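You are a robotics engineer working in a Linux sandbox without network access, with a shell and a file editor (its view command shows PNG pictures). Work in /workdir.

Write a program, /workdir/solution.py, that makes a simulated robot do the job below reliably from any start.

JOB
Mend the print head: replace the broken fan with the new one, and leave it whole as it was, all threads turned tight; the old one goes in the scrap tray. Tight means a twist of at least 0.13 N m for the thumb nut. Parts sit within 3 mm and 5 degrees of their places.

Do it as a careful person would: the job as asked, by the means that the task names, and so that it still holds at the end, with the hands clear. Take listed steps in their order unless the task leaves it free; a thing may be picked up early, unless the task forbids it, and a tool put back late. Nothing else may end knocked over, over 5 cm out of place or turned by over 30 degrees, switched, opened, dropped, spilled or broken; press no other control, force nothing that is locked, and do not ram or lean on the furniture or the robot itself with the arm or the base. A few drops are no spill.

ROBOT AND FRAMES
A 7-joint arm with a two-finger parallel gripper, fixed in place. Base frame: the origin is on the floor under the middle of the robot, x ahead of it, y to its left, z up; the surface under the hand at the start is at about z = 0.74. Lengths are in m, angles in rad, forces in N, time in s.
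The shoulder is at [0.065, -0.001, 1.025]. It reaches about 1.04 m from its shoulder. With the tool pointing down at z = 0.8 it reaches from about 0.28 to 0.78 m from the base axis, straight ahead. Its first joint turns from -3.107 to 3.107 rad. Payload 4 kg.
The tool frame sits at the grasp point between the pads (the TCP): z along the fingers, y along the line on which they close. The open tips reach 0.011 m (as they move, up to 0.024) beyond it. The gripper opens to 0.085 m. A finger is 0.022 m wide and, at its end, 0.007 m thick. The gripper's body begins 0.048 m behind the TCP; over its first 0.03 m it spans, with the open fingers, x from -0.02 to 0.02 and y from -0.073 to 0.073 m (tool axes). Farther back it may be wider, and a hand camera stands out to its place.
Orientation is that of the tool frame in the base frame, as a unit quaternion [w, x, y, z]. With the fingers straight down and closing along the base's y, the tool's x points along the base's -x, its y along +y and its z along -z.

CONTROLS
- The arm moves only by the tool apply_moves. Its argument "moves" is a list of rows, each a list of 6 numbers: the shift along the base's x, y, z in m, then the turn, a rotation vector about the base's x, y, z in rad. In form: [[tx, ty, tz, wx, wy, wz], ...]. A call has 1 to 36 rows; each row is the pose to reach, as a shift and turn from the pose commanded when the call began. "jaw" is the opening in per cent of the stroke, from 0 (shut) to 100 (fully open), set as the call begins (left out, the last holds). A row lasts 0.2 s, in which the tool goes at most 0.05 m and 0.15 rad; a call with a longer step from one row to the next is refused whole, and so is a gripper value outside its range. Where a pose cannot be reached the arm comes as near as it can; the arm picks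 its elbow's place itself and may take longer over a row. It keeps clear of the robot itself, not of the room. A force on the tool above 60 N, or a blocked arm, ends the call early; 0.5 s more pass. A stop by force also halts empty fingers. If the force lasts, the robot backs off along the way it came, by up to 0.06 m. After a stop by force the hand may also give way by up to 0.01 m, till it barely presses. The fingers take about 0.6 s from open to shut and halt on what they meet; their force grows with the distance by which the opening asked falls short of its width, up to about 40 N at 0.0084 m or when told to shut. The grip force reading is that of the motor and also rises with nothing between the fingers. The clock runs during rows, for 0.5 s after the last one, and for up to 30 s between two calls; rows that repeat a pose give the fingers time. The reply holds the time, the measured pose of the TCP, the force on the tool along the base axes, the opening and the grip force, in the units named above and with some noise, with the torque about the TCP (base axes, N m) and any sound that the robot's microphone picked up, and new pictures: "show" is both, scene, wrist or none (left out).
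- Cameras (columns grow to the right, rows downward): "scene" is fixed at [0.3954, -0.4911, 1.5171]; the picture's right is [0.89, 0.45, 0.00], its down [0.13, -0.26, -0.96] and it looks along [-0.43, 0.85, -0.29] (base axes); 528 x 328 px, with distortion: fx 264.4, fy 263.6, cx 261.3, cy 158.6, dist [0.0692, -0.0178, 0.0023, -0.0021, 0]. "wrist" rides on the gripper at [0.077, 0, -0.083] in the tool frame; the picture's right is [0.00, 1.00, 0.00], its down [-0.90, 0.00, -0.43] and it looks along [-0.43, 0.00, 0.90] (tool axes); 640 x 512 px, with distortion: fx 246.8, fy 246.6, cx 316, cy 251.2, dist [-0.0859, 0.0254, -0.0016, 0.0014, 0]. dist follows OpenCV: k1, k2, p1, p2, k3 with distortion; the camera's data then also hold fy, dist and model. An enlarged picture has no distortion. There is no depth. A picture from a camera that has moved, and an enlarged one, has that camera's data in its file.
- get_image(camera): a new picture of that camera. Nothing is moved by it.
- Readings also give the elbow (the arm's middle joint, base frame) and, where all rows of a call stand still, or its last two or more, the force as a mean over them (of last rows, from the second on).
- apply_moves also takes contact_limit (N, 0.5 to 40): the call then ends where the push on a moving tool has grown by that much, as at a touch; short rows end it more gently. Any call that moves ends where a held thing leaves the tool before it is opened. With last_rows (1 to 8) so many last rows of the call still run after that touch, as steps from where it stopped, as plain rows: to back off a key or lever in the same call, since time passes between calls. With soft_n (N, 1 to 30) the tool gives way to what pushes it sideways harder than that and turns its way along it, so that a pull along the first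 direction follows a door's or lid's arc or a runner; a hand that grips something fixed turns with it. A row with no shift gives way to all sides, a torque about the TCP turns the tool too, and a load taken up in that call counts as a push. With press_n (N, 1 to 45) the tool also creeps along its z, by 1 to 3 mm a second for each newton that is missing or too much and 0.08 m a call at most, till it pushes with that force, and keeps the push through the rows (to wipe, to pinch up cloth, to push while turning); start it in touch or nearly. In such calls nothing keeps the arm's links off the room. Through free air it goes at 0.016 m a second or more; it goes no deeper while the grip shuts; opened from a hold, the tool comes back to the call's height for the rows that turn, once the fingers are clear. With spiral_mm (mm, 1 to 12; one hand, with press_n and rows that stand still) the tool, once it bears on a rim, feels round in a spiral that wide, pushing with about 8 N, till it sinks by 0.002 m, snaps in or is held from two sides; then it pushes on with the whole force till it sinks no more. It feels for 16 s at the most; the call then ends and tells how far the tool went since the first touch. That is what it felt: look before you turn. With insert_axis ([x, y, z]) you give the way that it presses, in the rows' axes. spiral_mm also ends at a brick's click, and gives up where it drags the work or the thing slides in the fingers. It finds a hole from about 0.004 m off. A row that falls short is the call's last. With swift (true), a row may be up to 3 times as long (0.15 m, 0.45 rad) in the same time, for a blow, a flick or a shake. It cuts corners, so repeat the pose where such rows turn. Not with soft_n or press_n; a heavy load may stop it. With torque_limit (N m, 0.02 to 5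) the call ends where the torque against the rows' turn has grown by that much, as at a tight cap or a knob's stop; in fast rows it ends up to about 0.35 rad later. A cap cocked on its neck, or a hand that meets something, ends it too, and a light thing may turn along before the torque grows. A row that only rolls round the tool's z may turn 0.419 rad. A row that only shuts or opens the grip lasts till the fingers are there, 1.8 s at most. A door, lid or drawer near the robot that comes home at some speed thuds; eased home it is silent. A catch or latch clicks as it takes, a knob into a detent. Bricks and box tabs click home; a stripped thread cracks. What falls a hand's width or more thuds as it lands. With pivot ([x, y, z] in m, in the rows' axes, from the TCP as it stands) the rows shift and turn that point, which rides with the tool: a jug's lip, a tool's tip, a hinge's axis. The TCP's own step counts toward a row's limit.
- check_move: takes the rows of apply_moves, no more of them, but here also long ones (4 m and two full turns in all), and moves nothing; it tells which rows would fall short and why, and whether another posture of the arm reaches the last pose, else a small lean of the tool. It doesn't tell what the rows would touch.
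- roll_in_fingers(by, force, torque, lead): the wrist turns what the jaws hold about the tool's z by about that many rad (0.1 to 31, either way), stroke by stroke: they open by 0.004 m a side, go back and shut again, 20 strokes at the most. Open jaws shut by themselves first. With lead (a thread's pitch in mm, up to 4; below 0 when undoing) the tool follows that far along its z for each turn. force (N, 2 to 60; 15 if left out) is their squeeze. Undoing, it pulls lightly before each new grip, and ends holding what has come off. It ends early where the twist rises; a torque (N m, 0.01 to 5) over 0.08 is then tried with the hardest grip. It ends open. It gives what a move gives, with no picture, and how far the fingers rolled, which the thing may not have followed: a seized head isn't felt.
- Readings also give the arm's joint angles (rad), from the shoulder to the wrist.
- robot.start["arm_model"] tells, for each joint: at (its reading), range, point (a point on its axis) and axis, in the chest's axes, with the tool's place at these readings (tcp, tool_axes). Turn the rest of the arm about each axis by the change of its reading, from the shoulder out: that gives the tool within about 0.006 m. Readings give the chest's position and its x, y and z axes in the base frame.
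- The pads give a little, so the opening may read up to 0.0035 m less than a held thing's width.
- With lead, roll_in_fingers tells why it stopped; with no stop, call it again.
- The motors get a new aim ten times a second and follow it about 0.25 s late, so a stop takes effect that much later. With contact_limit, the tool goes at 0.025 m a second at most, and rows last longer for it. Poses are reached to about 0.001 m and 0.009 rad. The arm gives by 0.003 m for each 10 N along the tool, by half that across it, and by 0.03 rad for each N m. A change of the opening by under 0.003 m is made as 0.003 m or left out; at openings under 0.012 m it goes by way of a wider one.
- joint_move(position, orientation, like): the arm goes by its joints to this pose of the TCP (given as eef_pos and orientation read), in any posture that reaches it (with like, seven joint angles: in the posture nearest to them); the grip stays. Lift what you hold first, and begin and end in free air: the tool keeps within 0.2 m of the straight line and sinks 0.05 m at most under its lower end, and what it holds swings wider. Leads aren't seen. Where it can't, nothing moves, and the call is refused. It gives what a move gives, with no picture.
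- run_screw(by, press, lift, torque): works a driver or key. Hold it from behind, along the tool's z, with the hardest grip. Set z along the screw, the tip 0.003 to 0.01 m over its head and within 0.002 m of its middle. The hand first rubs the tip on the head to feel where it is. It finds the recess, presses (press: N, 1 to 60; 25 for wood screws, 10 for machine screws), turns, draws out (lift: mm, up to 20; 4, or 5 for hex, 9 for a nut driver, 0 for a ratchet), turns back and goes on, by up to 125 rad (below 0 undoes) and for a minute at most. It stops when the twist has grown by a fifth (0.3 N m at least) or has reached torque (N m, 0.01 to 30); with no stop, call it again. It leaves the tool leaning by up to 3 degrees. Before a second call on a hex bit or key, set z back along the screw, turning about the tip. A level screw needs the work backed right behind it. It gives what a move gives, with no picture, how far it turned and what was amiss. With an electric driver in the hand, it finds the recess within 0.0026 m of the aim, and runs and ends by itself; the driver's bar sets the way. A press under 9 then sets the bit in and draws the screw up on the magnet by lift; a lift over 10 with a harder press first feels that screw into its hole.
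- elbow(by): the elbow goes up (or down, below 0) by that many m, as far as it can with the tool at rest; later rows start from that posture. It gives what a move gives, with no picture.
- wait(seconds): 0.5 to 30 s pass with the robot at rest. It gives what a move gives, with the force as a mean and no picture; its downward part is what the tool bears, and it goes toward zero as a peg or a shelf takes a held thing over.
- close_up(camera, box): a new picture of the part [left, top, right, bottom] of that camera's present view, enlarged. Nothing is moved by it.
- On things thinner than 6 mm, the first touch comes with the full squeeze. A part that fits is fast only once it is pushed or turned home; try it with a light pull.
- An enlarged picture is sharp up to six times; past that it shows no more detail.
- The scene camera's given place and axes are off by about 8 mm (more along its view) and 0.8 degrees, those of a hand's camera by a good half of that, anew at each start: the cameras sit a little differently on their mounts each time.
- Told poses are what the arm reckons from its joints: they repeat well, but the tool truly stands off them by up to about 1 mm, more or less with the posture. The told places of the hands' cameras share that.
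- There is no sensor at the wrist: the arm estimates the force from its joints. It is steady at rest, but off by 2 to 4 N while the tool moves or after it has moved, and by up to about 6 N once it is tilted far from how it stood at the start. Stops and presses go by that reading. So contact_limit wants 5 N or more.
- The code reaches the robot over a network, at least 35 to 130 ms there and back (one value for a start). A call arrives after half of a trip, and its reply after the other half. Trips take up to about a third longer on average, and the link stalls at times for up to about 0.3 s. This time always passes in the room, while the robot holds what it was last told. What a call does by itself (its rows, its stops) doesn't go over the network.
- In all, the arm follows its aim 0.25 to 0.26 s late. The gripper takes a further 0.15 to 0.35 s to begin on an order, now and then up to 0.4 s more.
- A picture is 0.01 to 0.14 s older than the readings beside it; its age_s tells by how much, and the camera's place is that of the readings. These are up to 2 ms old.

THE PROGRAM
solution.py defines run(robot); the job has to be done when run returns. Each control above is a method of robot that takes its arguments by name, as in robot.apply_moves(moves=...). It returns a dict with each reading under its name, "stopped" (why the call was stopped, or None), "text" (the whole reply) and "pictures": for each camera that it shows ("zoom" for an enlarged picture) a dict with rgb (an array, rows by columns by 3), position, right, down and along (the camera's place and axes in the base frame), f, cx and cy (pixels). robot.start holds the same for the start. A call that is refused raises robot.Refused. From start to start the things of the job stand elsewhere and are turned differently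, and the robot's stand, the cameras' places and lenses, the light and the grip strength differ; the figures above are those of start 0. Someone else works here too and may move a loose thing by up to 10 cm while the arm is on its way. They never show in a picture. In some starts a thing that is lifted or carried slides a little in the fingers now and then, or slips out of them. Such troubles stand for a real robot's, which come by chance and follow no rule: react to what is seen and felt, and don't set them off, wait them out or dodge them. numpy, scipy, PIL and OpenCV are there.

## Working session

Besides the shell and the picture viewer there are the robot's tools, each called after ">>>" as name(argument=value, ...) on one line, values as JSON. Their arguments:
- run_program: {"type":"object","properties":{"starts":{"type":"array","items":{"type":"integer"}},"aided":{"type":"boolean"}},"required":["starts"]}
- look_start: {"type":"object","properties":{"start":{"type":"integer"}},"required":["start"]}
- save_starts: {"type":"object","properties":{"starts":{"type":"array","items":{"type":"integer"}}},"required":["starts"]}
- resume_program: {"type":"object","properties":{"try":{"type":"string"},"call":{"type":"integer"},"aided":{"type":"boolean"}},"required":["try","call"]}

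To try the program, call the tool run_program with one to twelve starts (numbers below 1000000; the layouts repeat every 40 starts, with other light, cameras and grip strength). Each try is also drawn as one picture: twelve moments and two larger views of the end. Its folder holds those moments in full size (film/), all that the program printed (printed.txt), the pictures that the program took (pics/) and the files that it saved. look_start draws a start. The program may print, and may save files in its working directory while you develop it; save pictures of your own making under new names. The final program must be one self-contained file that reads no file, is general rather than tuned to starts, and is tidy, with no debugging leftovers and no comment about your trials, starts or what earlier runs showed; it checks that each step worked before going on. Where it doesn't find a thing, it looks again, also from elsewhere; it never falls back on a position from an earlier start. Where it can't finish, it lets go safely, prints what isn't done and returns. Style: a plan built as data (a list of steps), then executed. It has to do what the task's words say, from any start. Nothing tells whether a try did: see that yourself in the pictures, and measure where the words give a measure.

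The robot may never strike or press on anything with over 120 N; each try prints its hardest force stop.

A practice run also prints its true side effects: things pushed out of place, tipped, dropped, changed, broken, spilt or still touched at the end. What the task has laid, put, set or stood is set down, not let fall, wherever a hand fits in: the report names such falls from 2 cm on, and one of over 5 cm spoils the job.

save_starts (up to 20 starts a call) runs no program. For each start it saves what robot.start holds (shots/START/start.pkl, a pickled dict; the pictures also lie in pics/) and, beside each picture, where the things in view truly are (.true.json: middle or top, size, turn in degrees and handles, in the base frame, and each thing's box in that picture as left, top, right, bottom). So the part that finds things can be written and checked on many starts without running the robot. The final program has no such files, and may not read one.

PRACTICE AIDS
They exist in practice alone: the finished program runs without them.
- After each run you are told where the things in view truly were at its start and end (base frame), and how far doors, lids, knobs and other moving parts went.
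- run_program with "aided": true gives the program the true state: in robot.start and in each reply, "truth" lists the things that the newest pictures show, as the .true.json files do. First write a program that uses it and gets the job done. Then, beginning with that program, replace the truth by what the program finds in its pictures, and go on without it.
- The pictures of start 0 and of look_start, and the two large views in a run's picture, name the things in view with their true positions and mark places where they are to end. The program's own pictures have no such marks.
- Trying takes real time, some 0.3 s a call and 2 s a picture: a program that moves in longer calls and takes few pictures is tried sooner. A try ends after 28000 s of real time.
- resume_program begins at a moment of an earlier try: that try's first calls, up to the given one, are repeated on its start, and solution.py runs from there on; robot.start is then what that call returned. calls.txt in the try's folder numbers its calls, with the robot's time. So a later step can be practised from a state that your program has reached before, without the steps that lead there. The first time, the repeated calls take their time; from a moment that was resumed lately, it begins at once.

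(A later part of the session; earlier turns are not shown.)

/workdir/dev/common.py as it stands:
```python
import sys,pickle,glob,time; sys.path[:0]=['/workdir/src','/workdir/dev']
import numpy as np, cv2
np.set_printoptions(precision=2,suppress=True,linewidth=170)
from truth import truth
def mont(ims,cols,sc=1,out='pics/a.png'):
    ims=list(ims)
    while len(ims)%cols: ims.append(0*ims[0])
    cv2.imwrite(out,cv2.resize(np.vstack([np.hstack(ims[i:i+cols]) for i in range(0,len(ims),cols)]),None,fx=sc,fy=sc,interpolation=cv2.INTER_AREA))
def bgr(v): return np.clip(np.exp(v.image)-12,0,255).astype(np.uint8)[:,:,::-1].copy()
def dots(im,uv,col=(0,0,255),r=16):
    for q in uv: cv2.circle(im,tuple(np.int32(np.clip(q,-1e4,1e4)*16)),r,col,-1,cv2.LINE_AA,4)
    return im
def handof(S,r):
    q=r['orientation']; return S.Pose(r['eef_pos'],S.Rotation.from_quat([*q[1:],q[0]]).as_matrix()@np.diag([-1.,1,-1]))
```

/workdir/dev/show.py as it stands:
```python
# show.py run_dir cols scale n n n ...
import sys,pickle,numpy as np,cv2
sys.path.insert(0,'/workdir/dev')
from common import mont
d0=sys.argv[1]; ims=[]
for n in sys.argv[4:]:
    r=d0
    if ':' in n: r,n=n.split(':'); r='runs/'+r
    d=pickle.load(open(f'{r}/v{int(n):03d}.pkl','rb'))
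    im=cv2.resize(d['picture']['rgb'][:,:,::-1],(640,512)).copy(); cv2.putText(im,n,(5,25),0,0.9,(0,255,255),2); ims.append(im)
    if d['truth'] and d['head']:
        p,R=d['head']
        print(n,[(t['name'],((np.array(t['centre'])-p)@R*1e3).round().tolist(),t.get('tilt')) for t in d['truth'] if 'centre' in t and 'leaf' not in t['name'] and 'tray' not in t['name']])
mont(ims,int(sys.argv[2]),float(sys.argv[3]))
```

```bash
cd /workdir && python3 dev/show.py runs/020_start36 4 0.6 45 47 020_start10:54 020_start10:56 020_start10:57 020_start10:35 020_start10:37 020_start10:45 020_start2:20 020_start2:24 020_start10:65 020_start10:33 | cut -c1-260; for s in 35 10; do grep -A400 "== tighten the front" runs/020_start$s/log.txt | grep -o " w=[0-9.]*\|== .*" | tr -d '\n' | sed 's/ w=/ /g; s/ 2[6-9]\.[0-9]/\n/g' | grep -v '^$' | cut -c1-120; done
```

```text
45 [('new fan', [-1.0, 1.0, 52.0], 0), ('fan guard', [-0.0, 0.0, 68.0], 0), ('thumb nut', [-21.0, -21.0, 129.0], 2), ('thumb nut', [-117.0, -47.0, 7.0], 0), ('broken fan', [-413.0, -76.0, 12.0], 0)]
47 [('new fan', [-1.0, 1.0, 52.0], 0), ('fan guard', [-0.0, 0.0, 68.0], 0), ('thumb nut', [-115.0, 8.0, 99.0], 1), ('thumb nut', [-117.0, -47.0, 7.0], 0), ('broken fan', [-413.0, -76.0, 12.0], 0)]
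54 [('new fan', [0.0, -1.0, 52.0], 0), ('fan guard', [1.0, -1.0, 68.0], 0), ('thumb nut', [-20.0, -20.0, 72.0], 0), ('thumb nut', [22.0, 19.0, 129.0], 2), ('broken fan', [-379.0, 15.0, 12.0], 0)]
56 [('new fan', [0.0, -1.0, 52.0], 0), ('fan guard', [1.0, -1.0, 68.0], 0), ('thumb nut', [-20.0, -20.0, 72.0], 0), ('thumb nut', [-118.0, -39.0, 100.0], 2), ('broken fan', [-379.0, 15.0, 12.0], 0)]
57 [('new fan', [0.0, -1.0, 52.0], 0), ('fan guard', [1.0, -1.0, 68.0], 0), ('thumb nut', [-20.0, -20.0, 72.0], 0), ('thumb nut', [-119.0, -40.0, 11.0], 90), ('broken fan', [-379.0, 15.0, 12.0], 0)]
35 [('new fan', [1.0, 0.0, 52.0], 0), ('fan guard', [1.0, -1.0, 93.0], 0), ('thumb nut', [-119.0, -43.0, 7.0], 0), ('thumb nut', [-176.0, -28.0, 7.0], 0), ('broken fan', [-379.0, 15.0, 12.0], 0)]
37 [('new fan', [1.0, 0.0, 52.0], 0), ('fan guard', [-251.0, -73.0, 71.0], 14), ('thumb nut', [-119.0, -43.0, 7.0], 0), ('thumb nut', [-176.0, -28.0, 7.0], 0), ('broken fan', [-379.0, 15.0, 12.0], 0)]
45 [('new fan', [1.0, 0.0, 52.0], 0), ('fan guard', [0.0, -1.0, 94.0], 0), ('thumb nut', [-119.0, -43.0, 7.0], 0), ('thumb nut', [-176.0, -28.0, 7.0], 0), ('broken fan', [-379.0, 15.0, 12.0], 0)]
20 [('new fan', [-433.0, -101.0, 6.0], 0), ('fan guard', [-1.0, -1.0, 66.0], 0), ('thumb nut', [-118.0, -1.0, 5.0], 0), ('thumb nut', [53.0, 72.0, 27.0], 90), ('broken fan', [-1.0, -1.0, 50.0], 0)]
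24 [('new fan', [-433.0, -101.0, 6.0], 0), ('fan guard', [-1.0, -1.0, 66.0], 0), ('thumb nut', [-118.0, -1.0, 5.0], 0), ('thumb nut', [53.0, 72.0, 27.0], 90), ('broken fan', [-1.0, -1.0, 50.0], 0)]
65 [('new fan', [0.0, -1.0, 52.0], 0), ('fan guard', [1.0, -1.0, 68.0], 0), ('thumb nut', [-20.0, -20.0, 72.0], 0), ('thumb nut', [-119.0, -40.0, 11.0], 90), ('broken fan', [-379.0, 15.0, 12.0], 0)]
33 [('new fan', [1.0, 0.0, 52.0], 0), ('fan guard', [-223.0, 28.0, 9.0], 0), ('thumb nut', [-119.0, -43.0, 7.0], 0), ('thumb nut', [-176.0, -28.0, 7.0], 0), ('broken fan', [-379.0, 15.0, 12.0], 0)]
== tighten the front thumb nut (t=763, call 402)
 19.3 19.3 19.3 19.3 19.3 19.3 19.3 19.3 19.3 19.3 19.3 19.3 19.3 19.3
 19.6 19.3 19.3 19.3 19.3 19.3 18.7 18.7 19.3 19.3 19.3 19.3 19.6 19.6
 19.3 19.3 19.6 19.6 19.6 19.6 19.6 19.6 19.6 19.6 19.6 19.6 19.6 19.6
 19.3 19.6 20.0 20.0 19.6 19.3 19.3 19.6 20.0
== tighten the rear thumb nut (t=825, call 463)
 19.6 19.6 19.6 19.6 19.6 19.6 19.6 19.6 19.6 19.6 19.6 19.6 19.6 19.6
 19.3 19.3 19.3 19.3 19.3 19.3 19.3 19.3 19.3 19.3 19.3 19.3 19.3 19.3
 19.6 19.6 19.6 19.6 19.6 19.6 19.6 19.6 19.6 19.6 19.6 19.6 19.6 19.6
 20.0 20.0 20.0 20.0 20.0 20.0 20.0 20.0 20.0 20.0 20.0 20.0 20.0 20.0
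 20.0 20.0 20.0 20.0 20.0 19.6 19.6 19.6 19.6 19.6 19.6 19.6 19.6 19.6
 19.3 19.3 19.3 19.3 19.3 19.3 19.3 19.3 19.3 19.3 19.3 19.3 19.3 19.3
 19.6 19.3 19.3 19.3 19.3 19.3 18.7 19.3 19.3 19.3 19.3 19.6 19.6 20.0
== check that the broken fan is in the tray (t=934, call 574) 85.1== check the print head (t=936, call 577) 85.1== take 
== tighten the front thumb nut (t=907, call 473)
 19.8 19.8 19.8 19.8 19.8 19.8 19.8 19.8 19.8 19.8 19.8 19.8 19.8 19.8
 20.1 20.1 20.1 20.1 20.1 20.1 20.1 20.1 20.1 20.1 20.1 20.1 20.1 20.1
 19.8 19.8 19.8 19.8 19.8 19.8 19.8 19.8 19.8 19.8 19.8 19.8 19.8 19.8
 18.6 18.6 18.6 18.6 18.6 18.6 18.6 18.6 18.6 18.6 18.6 18.6 18.6 18.6
 19.8 19.8 19.8 19.8 19.8 19.8 19.8 19.8 19.8 19.8 19.8 19.8 19.8 19.8
 20.1 20.1 20.1 20.1 20.1 20.1 20.1 20.1 20.1 20.1 20.1 20.1 20.1 20.1
 20.1 20.1 20.1 20.1 20.1 20.1 20.1 20.1 20.1 20.1 20.1 20.1 20.1 20.1
 19.8 19.8 19.8 19.8 19.8 19.8 19.8 19.8 19.8 19.8 20.1 20.1 19.8 19.4
 19.8 19.8 19.4 19.4 19.4 18.6 18.6 18.6 18.6 18.6 19.4 19.4 19.4 19.4
 19.4 18.6 19.4 19.4 19.4 19.4 19.4 19.4 19.8 19.8 19.8 19.8 19.8 19.8
== tighten the rear thumb nut (t=1070, call 632)
 20.1 20.1 19.8 19.8 19.8 19.8 19.8 19.8 19.8 19.8 19.8 19.8 19.8 19.8
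 20.1 20.1 20.1 20.1 20.1 20.1 20.1 20.1 20.1 20.1 20.1 20.1 20.1 20.1
 19.8 19.8 19.8 19.8 19.8 19.8 19.8 19.8 19.8 19.8 19.8 19.8 19.8 19.8
 19.4 19.4 19.4 19.4 19.4 19.4 19.4 19.4 19.4 19.4 19.4 19.4 19.4 19.4
 19.8 19.8 19.8 19.4 19.4 18.6 18.6 18.6 18.6 18.6 18.6 18.6 18.6 19.4
 19.8 19.4 19.4 19.8 20.1 20.1 19.8 19.4 19.4 19.8 20.1
== check that the broken fan is in the tray (t=1172, call 728) 85.1== check the print head (t=1177, call 731) 85.1== tak
```

View /workdir/pics/a.png

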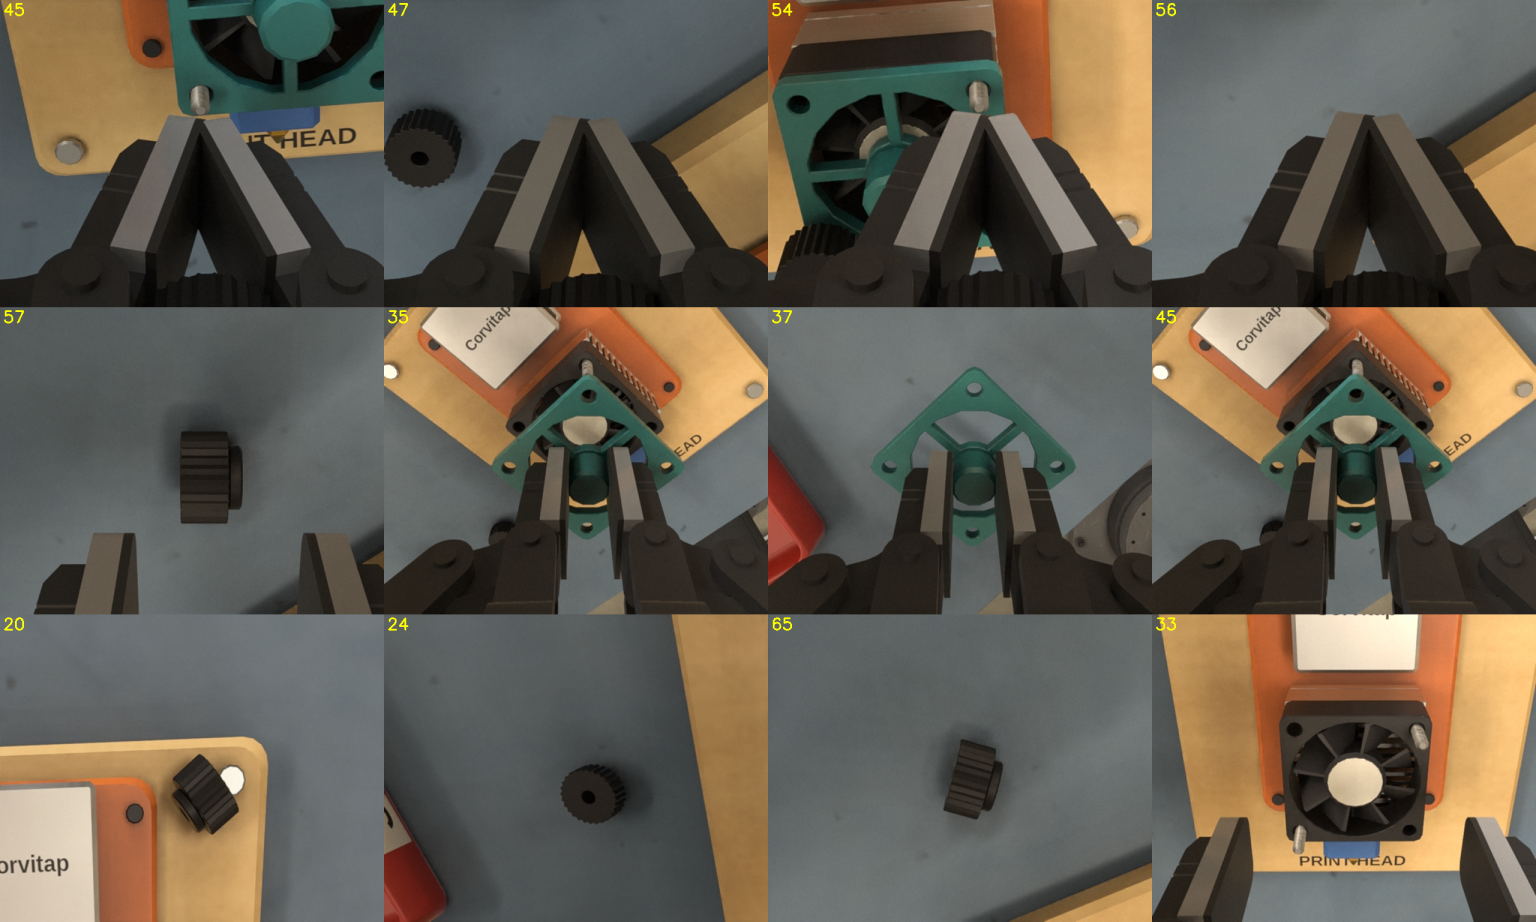

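```bash
cd /workdir && wc -l src/*.py && cat build.sh && cat src/a_vision.py
```

```text
  478 src/a_vision.py
  234 src/b_arm.py
  828 src/c_job.py
   94 src/z_debug.py
 1634 total
#!/bin/bash
# build.sh final | debug
cd /workdir; cat src/a_vision.py src/b_arm.py src/c_job.py > solution.py
[ "$1" = final ] || cat src/z_debug.py $2 >> solution.py
python3 -c "import solution" && wc -l solution.py
"""Replaces the print head's broken fan with the new one.

Everything is found with the wrist camera, by fitting the outlines of the parts
to its pictures. The job itself is the list PLAN at the end of the file.

A part's frame has its origin in the middle of its underside. The head's frame
has its origin on the bench under the fan, with y toward the motor. The hand's
frame sits at the TCP, with z up along the fingers and x away from the camera.
"""
from collections import namedtuple

import cv2
import numpy as np
from scipy import ndimage
from scipy.optimize import least_squares
from scipy.spatial.transform import Rotation

MM = 1e-3
QUARTER = np.pi / 2
UP = np.array([0.0, 0.0, 1.0])
BENCH_HEIGHT = 0.74


class Trouble(Exception):
    """An attempt went wrong in a way that another attempt may mend."""


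class Failure(Exception):
    """The job cannot go on."""


# ---------------------------------------------------------------- geometry

def rotation(vector):
    return cv2.Rodrigues(np.asarray(vector, float))[0]


def direction(bearing):
    return np.array([np.cos(bearing), np.sin(bearing), 0.0])


def nearest(angle, to, period=2 * np.pi):
    """The angle, shifted by whole periods to lie nearest to another."""
    return angle + period * round((to - angle) / period)


def apart(a, b):
    """Horizontal distance between points."""
    return np.linalg.norm((np.asarray(a) - b)[..., :2], axis=-1)


def grid(xs, ys, zs=(0.0,)):
    return np.stack(np.meshgrid(xs, ys, zs, indexing="ij"), -1).reshape(-1, 3)


def spread(half, step):
    count = int(round(half / step))
    return np.arange(-count, count + 1) * step


class Pose:
    def __init__(self, p, R):
        self.p, self.R = np.array(p, float), R

    @classmethod
    def of(cls, x=0.0, y=0.0, z=0.0, yaw=0.0, pitch=0.0, roll=0.0):
        return cls([x, y, z], Rotation.from_euler("ZYX", [yaw, pitch, roll]).as_matrix())

    @property
    def yaw(self):
        return np.arctan2(-self.R[0, 1], self.R[1, 1])

    @property
    def tilt(self):
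        return np.arccos(np.clip(self.R[2, 2], -1, 1))

    def __call__(self, points):
        return np.asarray(points) @ self.R.T + self.p

    def __mul__(self, other):
        return Pose(self(other.p), self.R @ other.R)

    def local(self, points):
        return (np.asarray(points) - self.p) @ self.R

    def inverse(self):
        return Pose(-self.p @ self.R, self.R.T)

    def upright(self):
        return Pose.of(*self.p, self.yaw)

    def backed(self, distance):
        return self.shifted(self.R[:, 2] * distance)

    def shifted(self, shift):
        return Pose(self.p + shift, self.R)

    def raised(self, height):
        return self.shifted(UP * height)

    def turned(self, vector, about):
        R = rotation(vector)
        return Pose(about + R @ (self.p - about), R @ self.R)

    def nudged(self, twist):
        """Shifted and turned a little along and about its own axes."""
        return self * Pose(twist[:3], rotation(twist[3:]))


def behind(eye, points, boxes):
    """Which points the boxes (x0, x1, y0, y1, z0, z1) hide from the eye."""
    hidden = np.zeros(len(points), bool)
    rays = eye - points
    rays[abs(rays) < 1e-9] = 1e-9
    for box in boxes:
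        a, b = (box[0::2] - points) / rays, (box[1::2] - points) / rays
        enter, leave = np.minimum(a, b).max(1), np.maximum(a, b).min(1)
        hidden |= (enter < leave) & (enter < 1) & (leave > 0.004)
    return hidden


def gaps(boxes, points):
    """How far each point lies outside each box, along x, y and z."""
    return np.maximum(np.maximum(boxes[:, None, 0::2] - points, points - boxes[:, None, 1::2]), 0)


def box_points(boxes, count=5):
    return np.vstack([grid(*(np.linspace(box[k], box[k + 1], count) for k in (0, 2, 4)))
                      for box in boxes])


def flat_grid(half, step):
    return grid(spread(half, step), spread(half, step))


# ------------------------------------------------------------------ shapes

# Directions in log colour in which a thing exceeds its surroundings.
DARK = np.array([-0.5, -0.5, -0.5])
TEAL = np.array([-0.7, 0.7, 0.0])
RED = np.array([1.0, -1.0, 0.0])
WARM = np.array([0.7, 0.0, -0.7])

# A convex piece of a shape: a part of its body (face 0) or a mark on its top (1) or underside (-1).
Piece = namedtuple("Piece", "corners cue samples face")
Shape = namedtuple("Shape", "pieces centre radius symmetry cues")


def slab(x0, x1, y0, y1, rounding, levels, cue, samples, face=0):
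    """A prism on a rounded rectangle, given in mm."""
    angles = (np.arange(32) + 0.5) * np.pi / 16
    cos, sin = np.cos(angles), np.sin(angles)
    x = np.where(cos > 0, x1 - rounding, x0 + rounding) + 1.004 * rounding * cos
    y = np.where(sin > 0, y1 - rounding, y0 + rounding) + 1.004 * rounding * sin
    corners = np.vstack([np.c_[x, y, np.full(32, z)] for z in levels])
    return Piece(corners * MM, cue, samples, face)


def disc(x, y, r, levels, cue, samples, face=0):
    return slab(x - r, x + r, y - r, y + r, r, levels, cue, samples, face)


FAN_MARKS = [disc(0, 0, 9.56, [15], -DARK, 28, 1)] + [
    disc(x, y, 2.4, [level], DARK, 8, face)
    for x in (-20, 20) for y in (-20, 20) for level, face in ((15, 1), (0, -1))]

HEAD = Shape(
    [slab(-75.2, 75.2, -75.1, 90.2, 8, [0.5, 16], WARM, 80),
     slab(-39.9, 39.9, -34.9, 79.9, 6, [20.5, 23], RED, 70, 1),
     *[disc(x, y, 3.9, [19.5, 21], -WARM, 10, 1) for x in (-63, 63) for y in (-62.8, 78)],
     *[disc(x, y, 2.7, [25, 26], DARK, 10, 1) for x in (-33, 33) for y in (-27, 70)]],
    np.array([0, 7.5, 18]) * MM, 90 * MM, 1, [WARM])
TRAY = Shape([slab(-65, 65, -55, 55, 7, [1, 27], RED, 100)], UP * 14 * MM, 65 * MM, 2, [RED])
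NUT = Shape(
    [disc(0, 0, 9.74, [4, 13], DARK, 48), disc(0, 0, 7.3, [0.3, 5], DARK, 30),
     disc(0, 0, 2.4, [13.2], DARK, 14, 1), disc(0, 0, 2.4, [0], DARK, 14, -1)],
    UP * 7.5 * MM, 10 * MM, 0, [DARK])
GUARD = Shape(
    [slab(-25.4, 25.4, -25.4, 25.4, 3.5, [0.8, 4], TEAL, 100), disc(0, 0, 7, [4, 16], TEAL, 24),
     disc(0, 0, 6.8, [16], TEAL - DARK / 2, 20, 1)],
    UP * 3 * MM, 28 * MM, 4, [TEAL])
NEW_FAN = Shape(
    [slab(-25, 25, -25, 25, 3.4, [0.6, 15], DARK, 72), *FAN_MARKS],
    UP * 7.5 * MM, 28 * MM, 4, [DARK])
OLD_FAN = Shape(
    [disc(0, 0, 22.5, [15], DARK, 40, 1), disc(0, 0, 22.5, [0], DARK, 40, -1), *FAN_MARKS],
    UP * 7.5 * MM, 28 * MM, 4, [WARM, DARK])

# Solids as boxes. The head: board, plate, heat sink, motor, hot end and the two studs.
HEAD_BOXES = np.array([[-75, 75, -75, 90, 0, 18], [-40, 40, -35, 80, 18, 24],
                       [-25, 25, -25, 25, 27, 44], [-22, 22, 36, 80, 27, 48],
                       [-12, 12, -54, -26, 27, 44], [-23, -17, -23, -17, 44, 71],
                       [17, 23, 17, 23, 44, 71]]) * MM
TRAY_BOXES = np.array([[-65, 65, -55, -48, 0, 28], [-65, 65, 48, 55, 0, 28],
                       [-65, -58, -55, 55, 0, 28], [58, 65, -55, 55, 0, 28],
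                       [-58, 58, -48, 48, 0, 4]]) * MM
STACK_BOXES = np.array([[-30, 30, -30, 30, 27, 76]]) * MM
NUT_BOXES = np.array([[-9.7, 9.7, -9.7, 9.7, 0, 13]]) * MM
GUARD_BOXES = np.array([[-25.4, 25.4, -25.4, 25.4, 0, 4], [-7, 7, -7, 7, 4, 16]]) * MM
FAN_BOXES = np.array([[-25, 25, -25, 25, 0, 15]]) * MM
CAMERA_BOX = np.array([-100, -40, -25, 25, 62, 110]) * MM


def tip_depth(width):
    """How far the fingertips reach beyond the TCP at an opening."""
    return np.interp(width, [0.021, 0.036, 0.051, 0.068, 0.085],
                     [0.0239, 0.0228, 0.0205, 0.0166, 0.0108])


def hand_boxes(width):
    """The gripper as boxes in the hand's frame."""
    y, z = width / 2, -tip_depth(width)
    left = np.array([[-0.0115, 0.0115, y + 0.001, y + 0.008, z, z + 0.04],
                     [-0.009, 0.009, y + 0.007, y + 0.018, z + 0.004, z + 0.04],
                     [-0.02, 0.02, y + 0.001, y + 0.035, z + 0.036, 0.08]])
    right = left[:, [0, 1, 3, 2, 4, 5]] * [1, 1, -1, -1, 1, 1]
    return np.vstack([left, right, [-0.03, 0.03, -0.045, 0.045, 0.045, 0.08],
                      [-0.045, 0.045, -0.045, 0.045, 0.08, 0.2]])


def hand_points(width):
    return box_points(np.vstack([hand_boxes(width), CAMERA_BOX]))


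# ------------------------------------------------------------------ vision

class View:
    """A picture, its camera, and the things (pose, boxes) that block its sight."""

    def __init__(self, picture, mount, blockers):
        u, _, vt = np.linalg.svd(np.c_[picture["right"], picture["down"], picture["along"]])
        self.told = Pose(picture["position"], u @ vt)
        self.camera = self.told.nudged(mount)
        self.focal = np.array([picture["f"], picture.get("fy", picture["f"])])
        self.middle = np.array([picture["cx"], picture["cy"]])
        self.distortion = np.array(picture.get("dist", np.zeros(5)), float)
        self.image = cv2.GaussianBlur(np.log(picture["rgb"].astype(np.float32) + 12), (0, 0), 0.8)
        self.size = np.array(self.image.shape[1::-1])
        self.blockers = blockers

    def project(self, points):
        q = self.camera.local(points)
        depth = np.maximum(q[..., 2], 1e-3)
        x, y = q[..., 0] / depth, q[..., 1] / depth
        k1, k2, p1, p2, k3 = self.distortion
        r2 = np.minimum(x * x + y * y, 5.0)
        radial = 1 + r2 * (k1 + r2 * (k2 + r2 * k3))
        u = x * radial + 2 * p1 * x * y + p2 * (r2 + 2 * x * x)
        v = y * radial + 2 * p2 * x * y + p1 * (r2 + 2 * y * y)
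        return np.stack([u, v], -1) * self.focal + self.middle

    def scale(self, point):
        """Pixels per metre at a point."""
        return self.focal[0] / max(self.camera.local(point)[2], 0.03)

    def sees(self, points):
        pixels = self.project(points)
        seen = (pixels > 3).all(1) & (pixels < self.size - 4).all(1)
        for pose, boxes in self.blockers:
            seen[seen] = ~behind(pose.local(self.camera.p), pose.local(points[seen]), boxes)
        return seen

    def colours(self, pixels):
        flat = pixels.reshape(-1, 2).astype(np.float32)
        rows = np.pad(flat, ((0, -len(flat) % 1024), (0, 0))).reshape(-1, 1024, 2)
        values = cv2.remap(self.image, rows, None, cv2.INTER_LINEAR,
                           borderMode=cv2.BORDER_REPLICATE)
        return values.reshape(-1, 3)[:len(flat)].reshape(*pixels.shape[:-1], 3)


def outline(view, shape, pose):
    """Visible points of a shape's outline, their outward normals in the picture, their cues."""
    eye = pose.local(view.camera.p)
    rows, body = [np.zeros((0, 9))], []
    for corners, cue, samples, face in shape.pieces:
        sight = eye - corners.mean(0)
        if face and face * sight[2] < 0.3 * np.linalg.norm(sight):
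            continue
        pixels = view.project(pose(corners))
        loop = cv2.convexHull(pixels.astype(np.float32), returnPoints=False)[:, 0]
        loop = np.append(loop, loop[0])
        sides = np.diff(pixels[loop], axis=0)
        lengths = np.linalg.norm(sides, axis=1) + 1e-9
        normals = sides[:, ::-1] * [1, -1] / lengths[:, None]
        ends = np.cumsum(lengths)
        along = (np.arange(samples) + 0.5) / samples * ends[-1]
        k = np.searchsorted(ends, along)
        back = ((ends[k] - along) / lengths[k])[:, None]
        points = corners[loop[k + 1]] * (1 - back) + corners[loop[k]] * back
        rows.append(np.hstack([points, normals[k], np.tile([*cue, face], (samples, 1))]))
        if not face:
            body.append((normals, (pixels[loop[1:]] * normals).sum(1)))
    table = np.vstack(rows)
    pixels = view.project(pose(table[:, :3]))
    keep = view.sees(pose(table[:, :3]))
    for normals, limits in body:
        inside = (pixels @ normals.T - limits).max(1) < -0.3 * MM * view.scale(pose.p)
        keep &= ~inside | (table[:, 8] != 0)
    return table[keep, :3], table[keep, 3:5], table[keep, 5:8]


def usual_samples(shape):
    return sum(piece.samples for piece in shape.pieces if piece.face >= 0)


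def search_step(shape):
    return 2 * MM + shape.radius / 20


def contrast(view, shape, pose, shifts):
    """How well a shape's outline stands out in a picture, for each shift of a pose."""
    points, normals, cues = outline(view, shape, pose)
    if len(points) < 8:
        return np.zeros(len(shifts))
    gap = normals * max(1.5, 0.7 * search_step(shape) * view.scale(pose.p))
    pixels = view.project(pose(points) + shifts[:, None])
    steps = ((view.colours(pixels - gap) - view.colours(pixels + gap)) * cues).sum(-1)
    return np.clip(steps, -0.1, 0.35).sum(1) / max(len(points), 0.4 * usual_samples(shape))


def ranked(views, shape, poses, shifts):
    """Each pose at its best shift, with its contrast, the best first."""
    found = []
    for pose in poses:
        scores = np.mean([contrast(view, shape, pose, shifts) for view in views], axis=0)
        found.append((scores.max(), pose.shifted(shifts[scores.argmax()])))
    return sorted(found, key=lambda entry: -entry[0])


def seek(view, shape, poses, shifts):
    return ranked([view], shape, poses, shifts)[0][1]


def find_edges(view, pixels, normals, cues, reach):
    """Offset to the best edge along each normal, and that edge's strength from 0 to 1."""
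    offsets = np.arange(-reach - 2, reach + 3.0)
    lines = pixels[:, None] + offsets[:, None] * normals[:, None]
    aside = (normals[:, ::-1] * [1.2, -1.2])[:, None]
    colours = sum(view.colours(lines + k * aside) for k in (-1, 0, 1)) / 3
    profile = (colours * cues[:, None]).sum(-1)
    slope = profile[:, :-2] - profile[:, 2:]
    left, middle, right = slope[:, :-2], slope[:, 1:-1], slope[:, 2:]
    offsets = offsets[2:-2]
    merit = np.where((middle >= left) & (middle > right), middle, 0)
    k = (merit * np.exp(-0.5 * (offsets / reach) ** 2)).argmax(1)
    a, b, c, strength = (m[np.arange(len(k)), k] for m in (left, middle, right, merit))
    fraction = np.clip(0.5 * (a - c) / np.minimum(a - 2 * b + c, -1e-6), -0.5, 0.5)
    return offsets[k] + fraction, np.where(strength > 0.04, np.minimum(strength / 0.2, 1), 0)


# Doubts of a fit: shifts along and turns about x, y and z.
STANDING = np.array([5 * MM, 5 * MM, 5 * MM, 0.01, 0.01, 0.03])
LYING = np.array([5 * MM, 5 * MM, 0.3 * MM, 0.003, 0.003, 0.1])
LOOSE = np.array([4 * MM, 4 * MM, 4 * MM, 0.1, 0.1, 0.1])
SEATED = np.array([0.5 * MM, 0.5 * MM, 3 * MM, 0.03, 0.03, 0.03])
THREADED = np.array([0.1 * MM, 0.1 * MM, 3 * MM, 0.01, 0.01, 0.01])
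HELD = np.array([2 * MM, 1 * MM, 3 * MM, 0.01, 0.05, 0.02])

# A fitted pose; the share of its outline that lies on edges; how much of the pictures it explains.
Match = namedtuple("Match", "pose share merit")


def fit(views, shape, start, doubt, axes=np.eye(3)):
    """Refines a pose whose six doubts lie along and about the axes."""
    centre = start(shape.centre)

    def posed(x):
        twist = x * doubt
        return start.turned(axes @ twist[3:], centre).shifted(axes @ twist[:3])

    def misses(x):
        pose = posed(x)
        return np.concatenate([((view.project(pose(points)) - edges) * normals).sum(1)
                               for view, points, normals, edges in traces])

    x = np.zeros(6)
    for narrowing in (1.2, 0.8, 0.5, 0.3, 0.25, 0.25):
        traces, strength, scale = [], [], []
        for view in views:
            points, normals, cues = outline(view, shape, posed(x))
            if len(points) >= 12:
                pixels = view.project(posed(x)(points))
                reach = max(2, int(narrowing * search_step(shape) * view.scale(centre)))
                offsets, found = find_edges(view, pixels, normals, cues, reach)
                traces.append((view, points, normals, pixels + normals * offsets[:, None]))
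                strength += list(found)
                scale += [view.scale(centre)] * len(found)
        if not traces:
            return Match(start, 0.0, 0.0)
        strength, scale, miss = np.array(strength), np.array(scale), misses(x)
        tolerance = np.maximum(0.8, narrowing * search_step(shape) * scale / 5)
        slopes = np.column_stack([(misses(x + 0.01 * e) - miss) / 0.01 for e in np.eye(6)])
        step, weight = np.zeros(6), strength
        for _ in range(5):
            step = np.linalg.solve(slopes.T * weight @ slopes + np.eye(6),
                                   -slopes.T * weight @ miss - x)
            weight = strength / (1 + ((miss + slopes @ step) / tolerance) ** 2)
        x = x + step
    agree = (abs(misses(x)) < np.maximum(1.0, 0.5 * MM * scale)) & (strength > 0.3)
    share = agree.sum() / max(len(agree), 0.3 * usual_samples(shape) * len(views))
    return Match(posed(x), share, (agree - 0.4).sum())


def headings(shape, spacing=None):
    """The turns about a shape's own axis that a search has to try."""
    if not shape.symmetry:
        return np.zeros(1)
    spacing = spacing or 1.3 * search_step(shape) / shape.radius
    return np.arange(0, 2 * np.pi / shape.symmetry, spacing)


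def attitudes(shape, centre, spacing=None):
    """Poses of a shape about its centre: upright, or tumbled every way in steps of the spacing."""
    leans = [np.zeros(3)]
    for tilt in np.linspace(0, np.pi, 1 + 2 * round(QUARTER / spacing))[1:] if spacing else ():
        count = max(1, round(2 * np.pi * np.sin(tilt) / spacing))
        leans += [tilt * direction(2 * np.pi * k / count) for k in range(count)]
    spins = [Pose.of(*-shape.centre).turned(UP * yaw, np.zeros(3))
             for yaw in headings(shape, spacing)]
    return [Pose(centre, rotation(lean)) * spin for lean in leans for spin in spins]


def blobs(view, shape, level, count):
    """Places at a height where the picture shows a patch of the shape's colour and size."""
    cell = max(2.5 * MM, shape.radius / 10)
    points = flat_grid(0.6, cell) + [*view.camera.p[:2], level]
    seen = view.sees(points).reshape(len(spread(0.6, cell)), -1)
    colours = view.colours(view.project(points))

    def mean(values, radius):
        weight, total = (cv2.GaussianBlur(m.astype(np.float32), (0, 0), radius / cell)
                         for m in (seen, values.reshape(seen.shape) * seen))
        return total / (weight + 0.02)

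    responses = [(mean(colours @ cue, 0.55 * shape.radius)
                  - mean(colours @ cue, 1.4 * shape.radius)) * seen for cue in shape.cues]
    places, strengths = [], []
    for response in responses:
        peaks = response == ndimage.maximum_filter(response, int(1.5 * shape.radius / cell))
        peaks &= response > 0.02
        places += list(points[peaks.ravel()])
        strengths += list(response[peaks])
    return [places[k] for k in np.argsort(strengths)[::-1][:count]]


def candidates(view, shape, places):
    """Rough upright poses of a shape at places of a picture, the most likely first."""
    shifts = flat_grid(max(0.3 * shape.radius, 6 * MM), search_step(shape))
    found = [ranked([view], shape, attitudes(shape, place), shifts)[0] for place in places]
    return [pose for score, pose in sorted(found, key=lambda entry: -entry[0]) if score > 0.1]


def glimpse(view, shape, place):
    """The ways in which a shape may lie near a place of one picture, the best match first."""
    shifts = flat_grid(0.3 * shape.radius + 4 * MM, search_step(shape))
    poses = [pose for _, pose in ranked([view], shape, attitudes(shape, place, 0.35), shifts)]
    flat = [next(pose for pose in poses if side * pose.R[2, 2] > 0.99) for side in (1, -1)]
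    matches = [fit([view], shape, pose, LOOSE) for pose in poses[:16] + flat]
    return sorted(matches, key=lambda match: -match.merit)


def best_match(views, shape, poses):
    """Of poses that fit the first picture, the one that fits all pictures at some depth."""
    centre = poses[0](shape.centre)
    sight = views[0].camera.p - centre
    depths = spread(0.03, 1.5 * MM)[:, None] * sight / np.linalg.norm(sight)
    matches = [fit(views, shape, pose, LOOSE) for _, pose in ranked(views, shape, poses, depths)]
    return max(matches, key=lambda match: match.merit + 4 * (match.pose.tilt < 0.1))


def settled(pose, shape, floor):
    """A measured pose, made exact where it is nearly upright or nearly on a floor."""
    if pose.tilt < 0.08:
        pose = pose.upright()
        return pose.raised(floor - pose.p[2]) if pose.p[2] < floor + 2 * MM else pose
    if not shape.symmetry:
        return Pose.of(*pose.p, np.arctan2(pose.R[1, 2], pose.R[0, 2]), pose.tilt)
    return pose
```

```bash
cd /workdir && cat src/b_arm.py
```

```text
# ------------------------------------------------------------------ motion

class Arm:
    """Moves the hand through states (x, y, z, yaw, pitch, roll) and tracks the commanded one."""

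    def __init__(self, robot):
        self.robot = robot
        model = robot.start["arm_model"]
        shoulder, elbow, wrist = np.array(model["point"])[[1, 3, 5]]
        self.shoulder = shoulder + robot.start["chest position"]
        self.span = np.linalg.norm(elbow - shoulder) + np.linalg.norm(wrist - elbow) - 0.02
        self.length = np.linalg.norm(model["tcp"] - wrist)
        self.adopt(robot.start)

    @property
    def hand(self):
        w, x, y, z = self.reading["orientation"]
        tool = Rotation.from_quat([x, y, z, w]).as_matrix()
        return Pose(self.reading["eef_pos"], tool * [-1, 1, -1])

    @property
    def width(self):
        return self.reading["grip_width"]

    def adopt(self, reading):
        """Takes the measured pose of a reading for the commanded one."""
        self.reading = reading
        hand = self.hand
        self.aim = self.state(hand, self.easy_yaw(hand.p) + reading["joint angles"][6])

    def easy_yaw(self, point):
        """The hand's yaw at which the last joint is in the middle of its range."""
        x, y, _ = point - self.shoulder
        return np.arctan2(y, x) - np.pi

    def twist(self, pose):
        """How far a pose turns the last joint from the middle of its range."""
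        return abs(nearest(pose.yaw - self.easy_yaw(pose.p), 0))

    def state(self, pose, yaw_near=None):
        yaw, pitch, roll = Rotation.from_matrix(pose.R).as_euler("ZYX")
        yaw_near = self.easy_yaw(pose.p) if yaw_near is None else yaw_near
        return np.r_[pose.p, nearest(yaw, yaw_near), pitch, roll]

    def reaches(self, pose):
        stretch = np.linalg.norm(pose(UP * self.length) - self.shoulder)
        return 0.28 < stretch < self.span and self.twist(pose) < 2.4

    def leaned(self, pose, pivot):
        """The pose, leaned about a point toward the robot as far as the arm's reach needs."""
        axis = np.cross(pose.p - self.shoulder, UP)
        for angle in np.arange(0, 0.8, 0.02):
            result = pose.turned(axis / np.linalg.norm(axis) * angle, pivot)
            if np.linalg.norm(result(UP * self.length) - self.shoulder) < self.span:
                return result
        raise Trouble("a place is out of reach")

    def send(self, states, opening=None, **options):
        """Runs one row for each state. Returns why the call was stopped, or None."""
        origin = Pose.of(*self.aim)
        rows = []
        for pose in (Pose.of(*state) for state in states):
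            turn = Rotation.from_matrix(pose.R @ origin.R.T).as_rotvec()
            rows.append(np.r_[pose.p - origin.p, turn].round(6).tolist())
        if opening is not None:
            options["jaw"] = min(100.0, opening / 0.085 * 100)
        self.reading = self.robot.apply_moves(moves=rows, **options)
        self.aim = np.array(states[-1])
        stopped = self.reading["stopped"]
        error = self.state(self.hand, self.aim[3]) - self.aim
        if not stopped and (np.linalg.norm(error[:3]) > 0.008 or abs(error[3:]).max() > 0.08):
            stopped = "the arm fell short"
        if stopped:
            self.adopt(self.reading)
        return stopped

    def follow(self, waypoints, step=0.04, **options):
        """Goes through the states in straight lines. Returns why it stopped, or None."""
        states, last = [], self.aim
        for goal in waypoints:
            change = goal - last
            rows = max(np.linalg.norm(change[:3]) / step, np.linalg.norm(change[3:]) / 0.13)
            if rows > 1e-3:
                states += list(np.linspace(last, goal, int(np.ceil(rows)) + 1)[1:])
                last = goal
        states.append(last)
        calls = int(np.ceil(max(len(states) / 36, np.ptp(np.array(states)[:, 3]) / 2.2)))
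        for part in np.array_split(states, calls):
            stopped = self.send(part, **options)
            if stopped:
                return stopped
        return None

    def fly(self, waypoints, **options):
        """A move through free air, after which the commanded pose is trimmed."""
        stopped = self.follow(waypoints, **options)
        if stopped:
            raise Trouble(stopped)
        error = self.state(self.hand, self.aim[3]) - self.aim
        self.aim = self.aim + error * (0.8 if np.linalg.norm(error[:3]) > 1.2 * MM else 0.4)

    def shift(self, vector):
        self.fly([self.aim + np.r_[vector, 0, 0, 0]], step=0.015)

    def settle(self, pose):
        """Goes to a nearby pose as exactly as the joints allow."""
        for _ in range(4):
            self.fly([self.state(pose, self.aim[3])], step=0.02)
            if apart(self.hand.p, pose.p) < 0.4 * MM and abs(self.hand.p[2] - pose.p[2]) < 0.8 * MM:
                break

    def feel(self, shift, force, step=0.004):
        """Moves slowly until the shift is made or something resists. Tells if it did."""
        stopped = self.follow([self.aim + np.r_[shift, 0, 0, 0]], step, contact_limit=force)
        if stopped and "force" not in stopped:
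            raise Trouble(stopped)
        lagging = (self.aim[:3] - self.hand.p) @ shift > 2.5 * MM * np.linalg.norm(shift)
        if lagging:
            self.send([np.r_[self.hand.p, self.aim[3:]]])
        return bool(stopped) or lagging

    def jaw(self, opening):
        self.send([self.aim] * 2, opening)

    def tug(self):
        """Pulls a little at what the fingers grip. Tells if it stayed where it was."""
        start, height = self.aim, self.hand.p[2]
        stopped = self.send([start + [0, 0, 2.5 * MM, 0, 0, 0]] * 2)
        risen = self.hand.p[2] - height
        if stopped or self.send([start]):
            raise Trouble(self.reading["stopped"])
        return risen < 1.3 * MM

    def feel_for_hole(self):
        self.adopt(self.robot.apply_moves(moves=[[0] * 6] * 3, press_n=6, spiral_mm=3))

    def raise_elbow(self):
        self.adopt(self.robot.elbow(by=0.4))


class Eye:
    """The wrist camera with the correction of its mount."""

    def __init__(self, robot, arm):
        self.robot, self.arm = robot, arm
        self.mount = np.zeros(6)
        self.first = View(robot.start["pictures"]["wrist"], self.mount, [])
        self.first_hand = arm.hand

    def view(self, picture, blockers):
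        hand = (self.arm.hand, hand_boxes(self.arm.width))
        return View(picture, self.mount, [hand, *blockers])

    def wide(self, blockers=()):
        return self.view(self.robot.get_image(camera="wrist")["pictures"]["wrist"], blockers)

    def zoom(self, point, radius, blockers=()):
        """An enlarged picture of what lies within a radius of a point."""
        as_at_first = self.first_hand(self.arm.hand.local(point))
        size = self.first.size
        half = size / 2 * np.clip(2.2 * radius * self.first.scale(as_at_first) / size[1], 0.17, 1)
        middle = np.clip(self.first.project(as_at_first), half, size - half)
        box = [int(edge) for edge in np.r_[middle - half, middle + half]]
        return self.view(self.robot.close_up(camera="wrist", box=box)["pictures"]["zoom"], blockers)

    def calibrate(self, sightings, head):
        """Fits the mount and the head's pose to pairs (told camera, head as the camera saw it)."""
        marks = np.array([[20, 20, 70], [-20, -20, 70], [0, 0, 20]]) * MM
        level = Pose.of(*head.p[:2], BENCH_HEIGHT, head.yaw)
        doubts = np.array([6, 6, 6, 12, 12, 12, 50, 50, 2, 2, 2, 100])

        def misses(x):
            truth = level.nudged(x[6:] * MM)(marks)
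            return np.array([(told.nudged(x[:6] * MM) * seen)(marks) - truth
                             for told, seen in sightings]).ravel() / MM

        x = least_squares(lambda x: np.r_[misses(x) / 0.4, x / doubts], np.zeros(12)).x
        self.mount = x[:6] * MM
        return level.nudged(x[6:] * MM), abs(misses(x)).max() * MM


class Bench:
    """A plan of the bench round the head, made from wide pictures.

    Its layers tell how far a place is from anything but bare mat (room), from the mat's
    rim (inland), and from what may stand beside or behind the mat (headway).
    """

    CELL = 0.004

    def __init__(self, head, views, shoulder):
        self.head = head
        self.axis = spread(0.7, self.CELL)
        local = grid(self.axis, self.axis)
        self.points = head(local)
        off_board = np.max(abs(local - HEAD.centre)[:, :2] - [0.075, 0.083], axis=1)
        border = (off_board > 0.02) & (off_board < 0.05)
        self.mat = np.median(np.vstack([
            view.colours(view.project(self.points[border & view.sees(self.points)]))
            for view in views]), axis=0)
        bare = np.any([self.shows_mat(view, self.points) & view.sees(self.points)
                       for view in views], axis=0)
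        square = (len(self.axis), -1)
        labels, _ = ndimage.label(ndimage.median_filter(bare.reshape(square), 3))
        counts = np.bincount(labels.ravel()[border], minlength=2)
        self.bare = labels == counts[1:].argmax() + 1
        land = ndimage.binary_fill_holes(self.bare | (off_board < 0.03).reshape(square))
        toward_robot = head.local(shoulder)[:2] / apart(shoulder, head.p)
        airy = np.any([ndimage.shift(land, k * toward_robot, order=0) for k in range(0, 100, 4)], 0)
        self.room, self.inland, self.headway = (self.depth(m) for m in (self.bare, land, airy))

    def depth(self, region):
        """How far each cell lies inside a region; negative outside it."""
        return (ndimage.distance_transform_edt(region)
                - ndimage.distance_transform_edt(~region)) * self.CELL

    def shows_mat(self, view, points):
        change = view.colours(view.project(points)) - self.mat
        brightness = change.mean(1)
        hue = np.linalg.norm(change - brightness[:, None], axis=1)
        return (hue < 0.13) & (brightness > -0.7) & (brightness < 0.6)

    def read(self, layer, points):
        cells = np.round((self.head.local(points)[..., :2] - self.axis[0]) / self.CELL)
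        i, j = np.clip(cells, 0, len(self.axis) - 1).astype(int).T
        return layer[i, j]

    def halves(self):
        """The middles of the two halves of the bare mat, the one with the head first."""
        points = self.points[self.bare.ravel()]
        order = np.argsort(apart(points, self.head.p))
        return [np.median(half, axis=0) for half in np.array_split(points[order], 2)]
```

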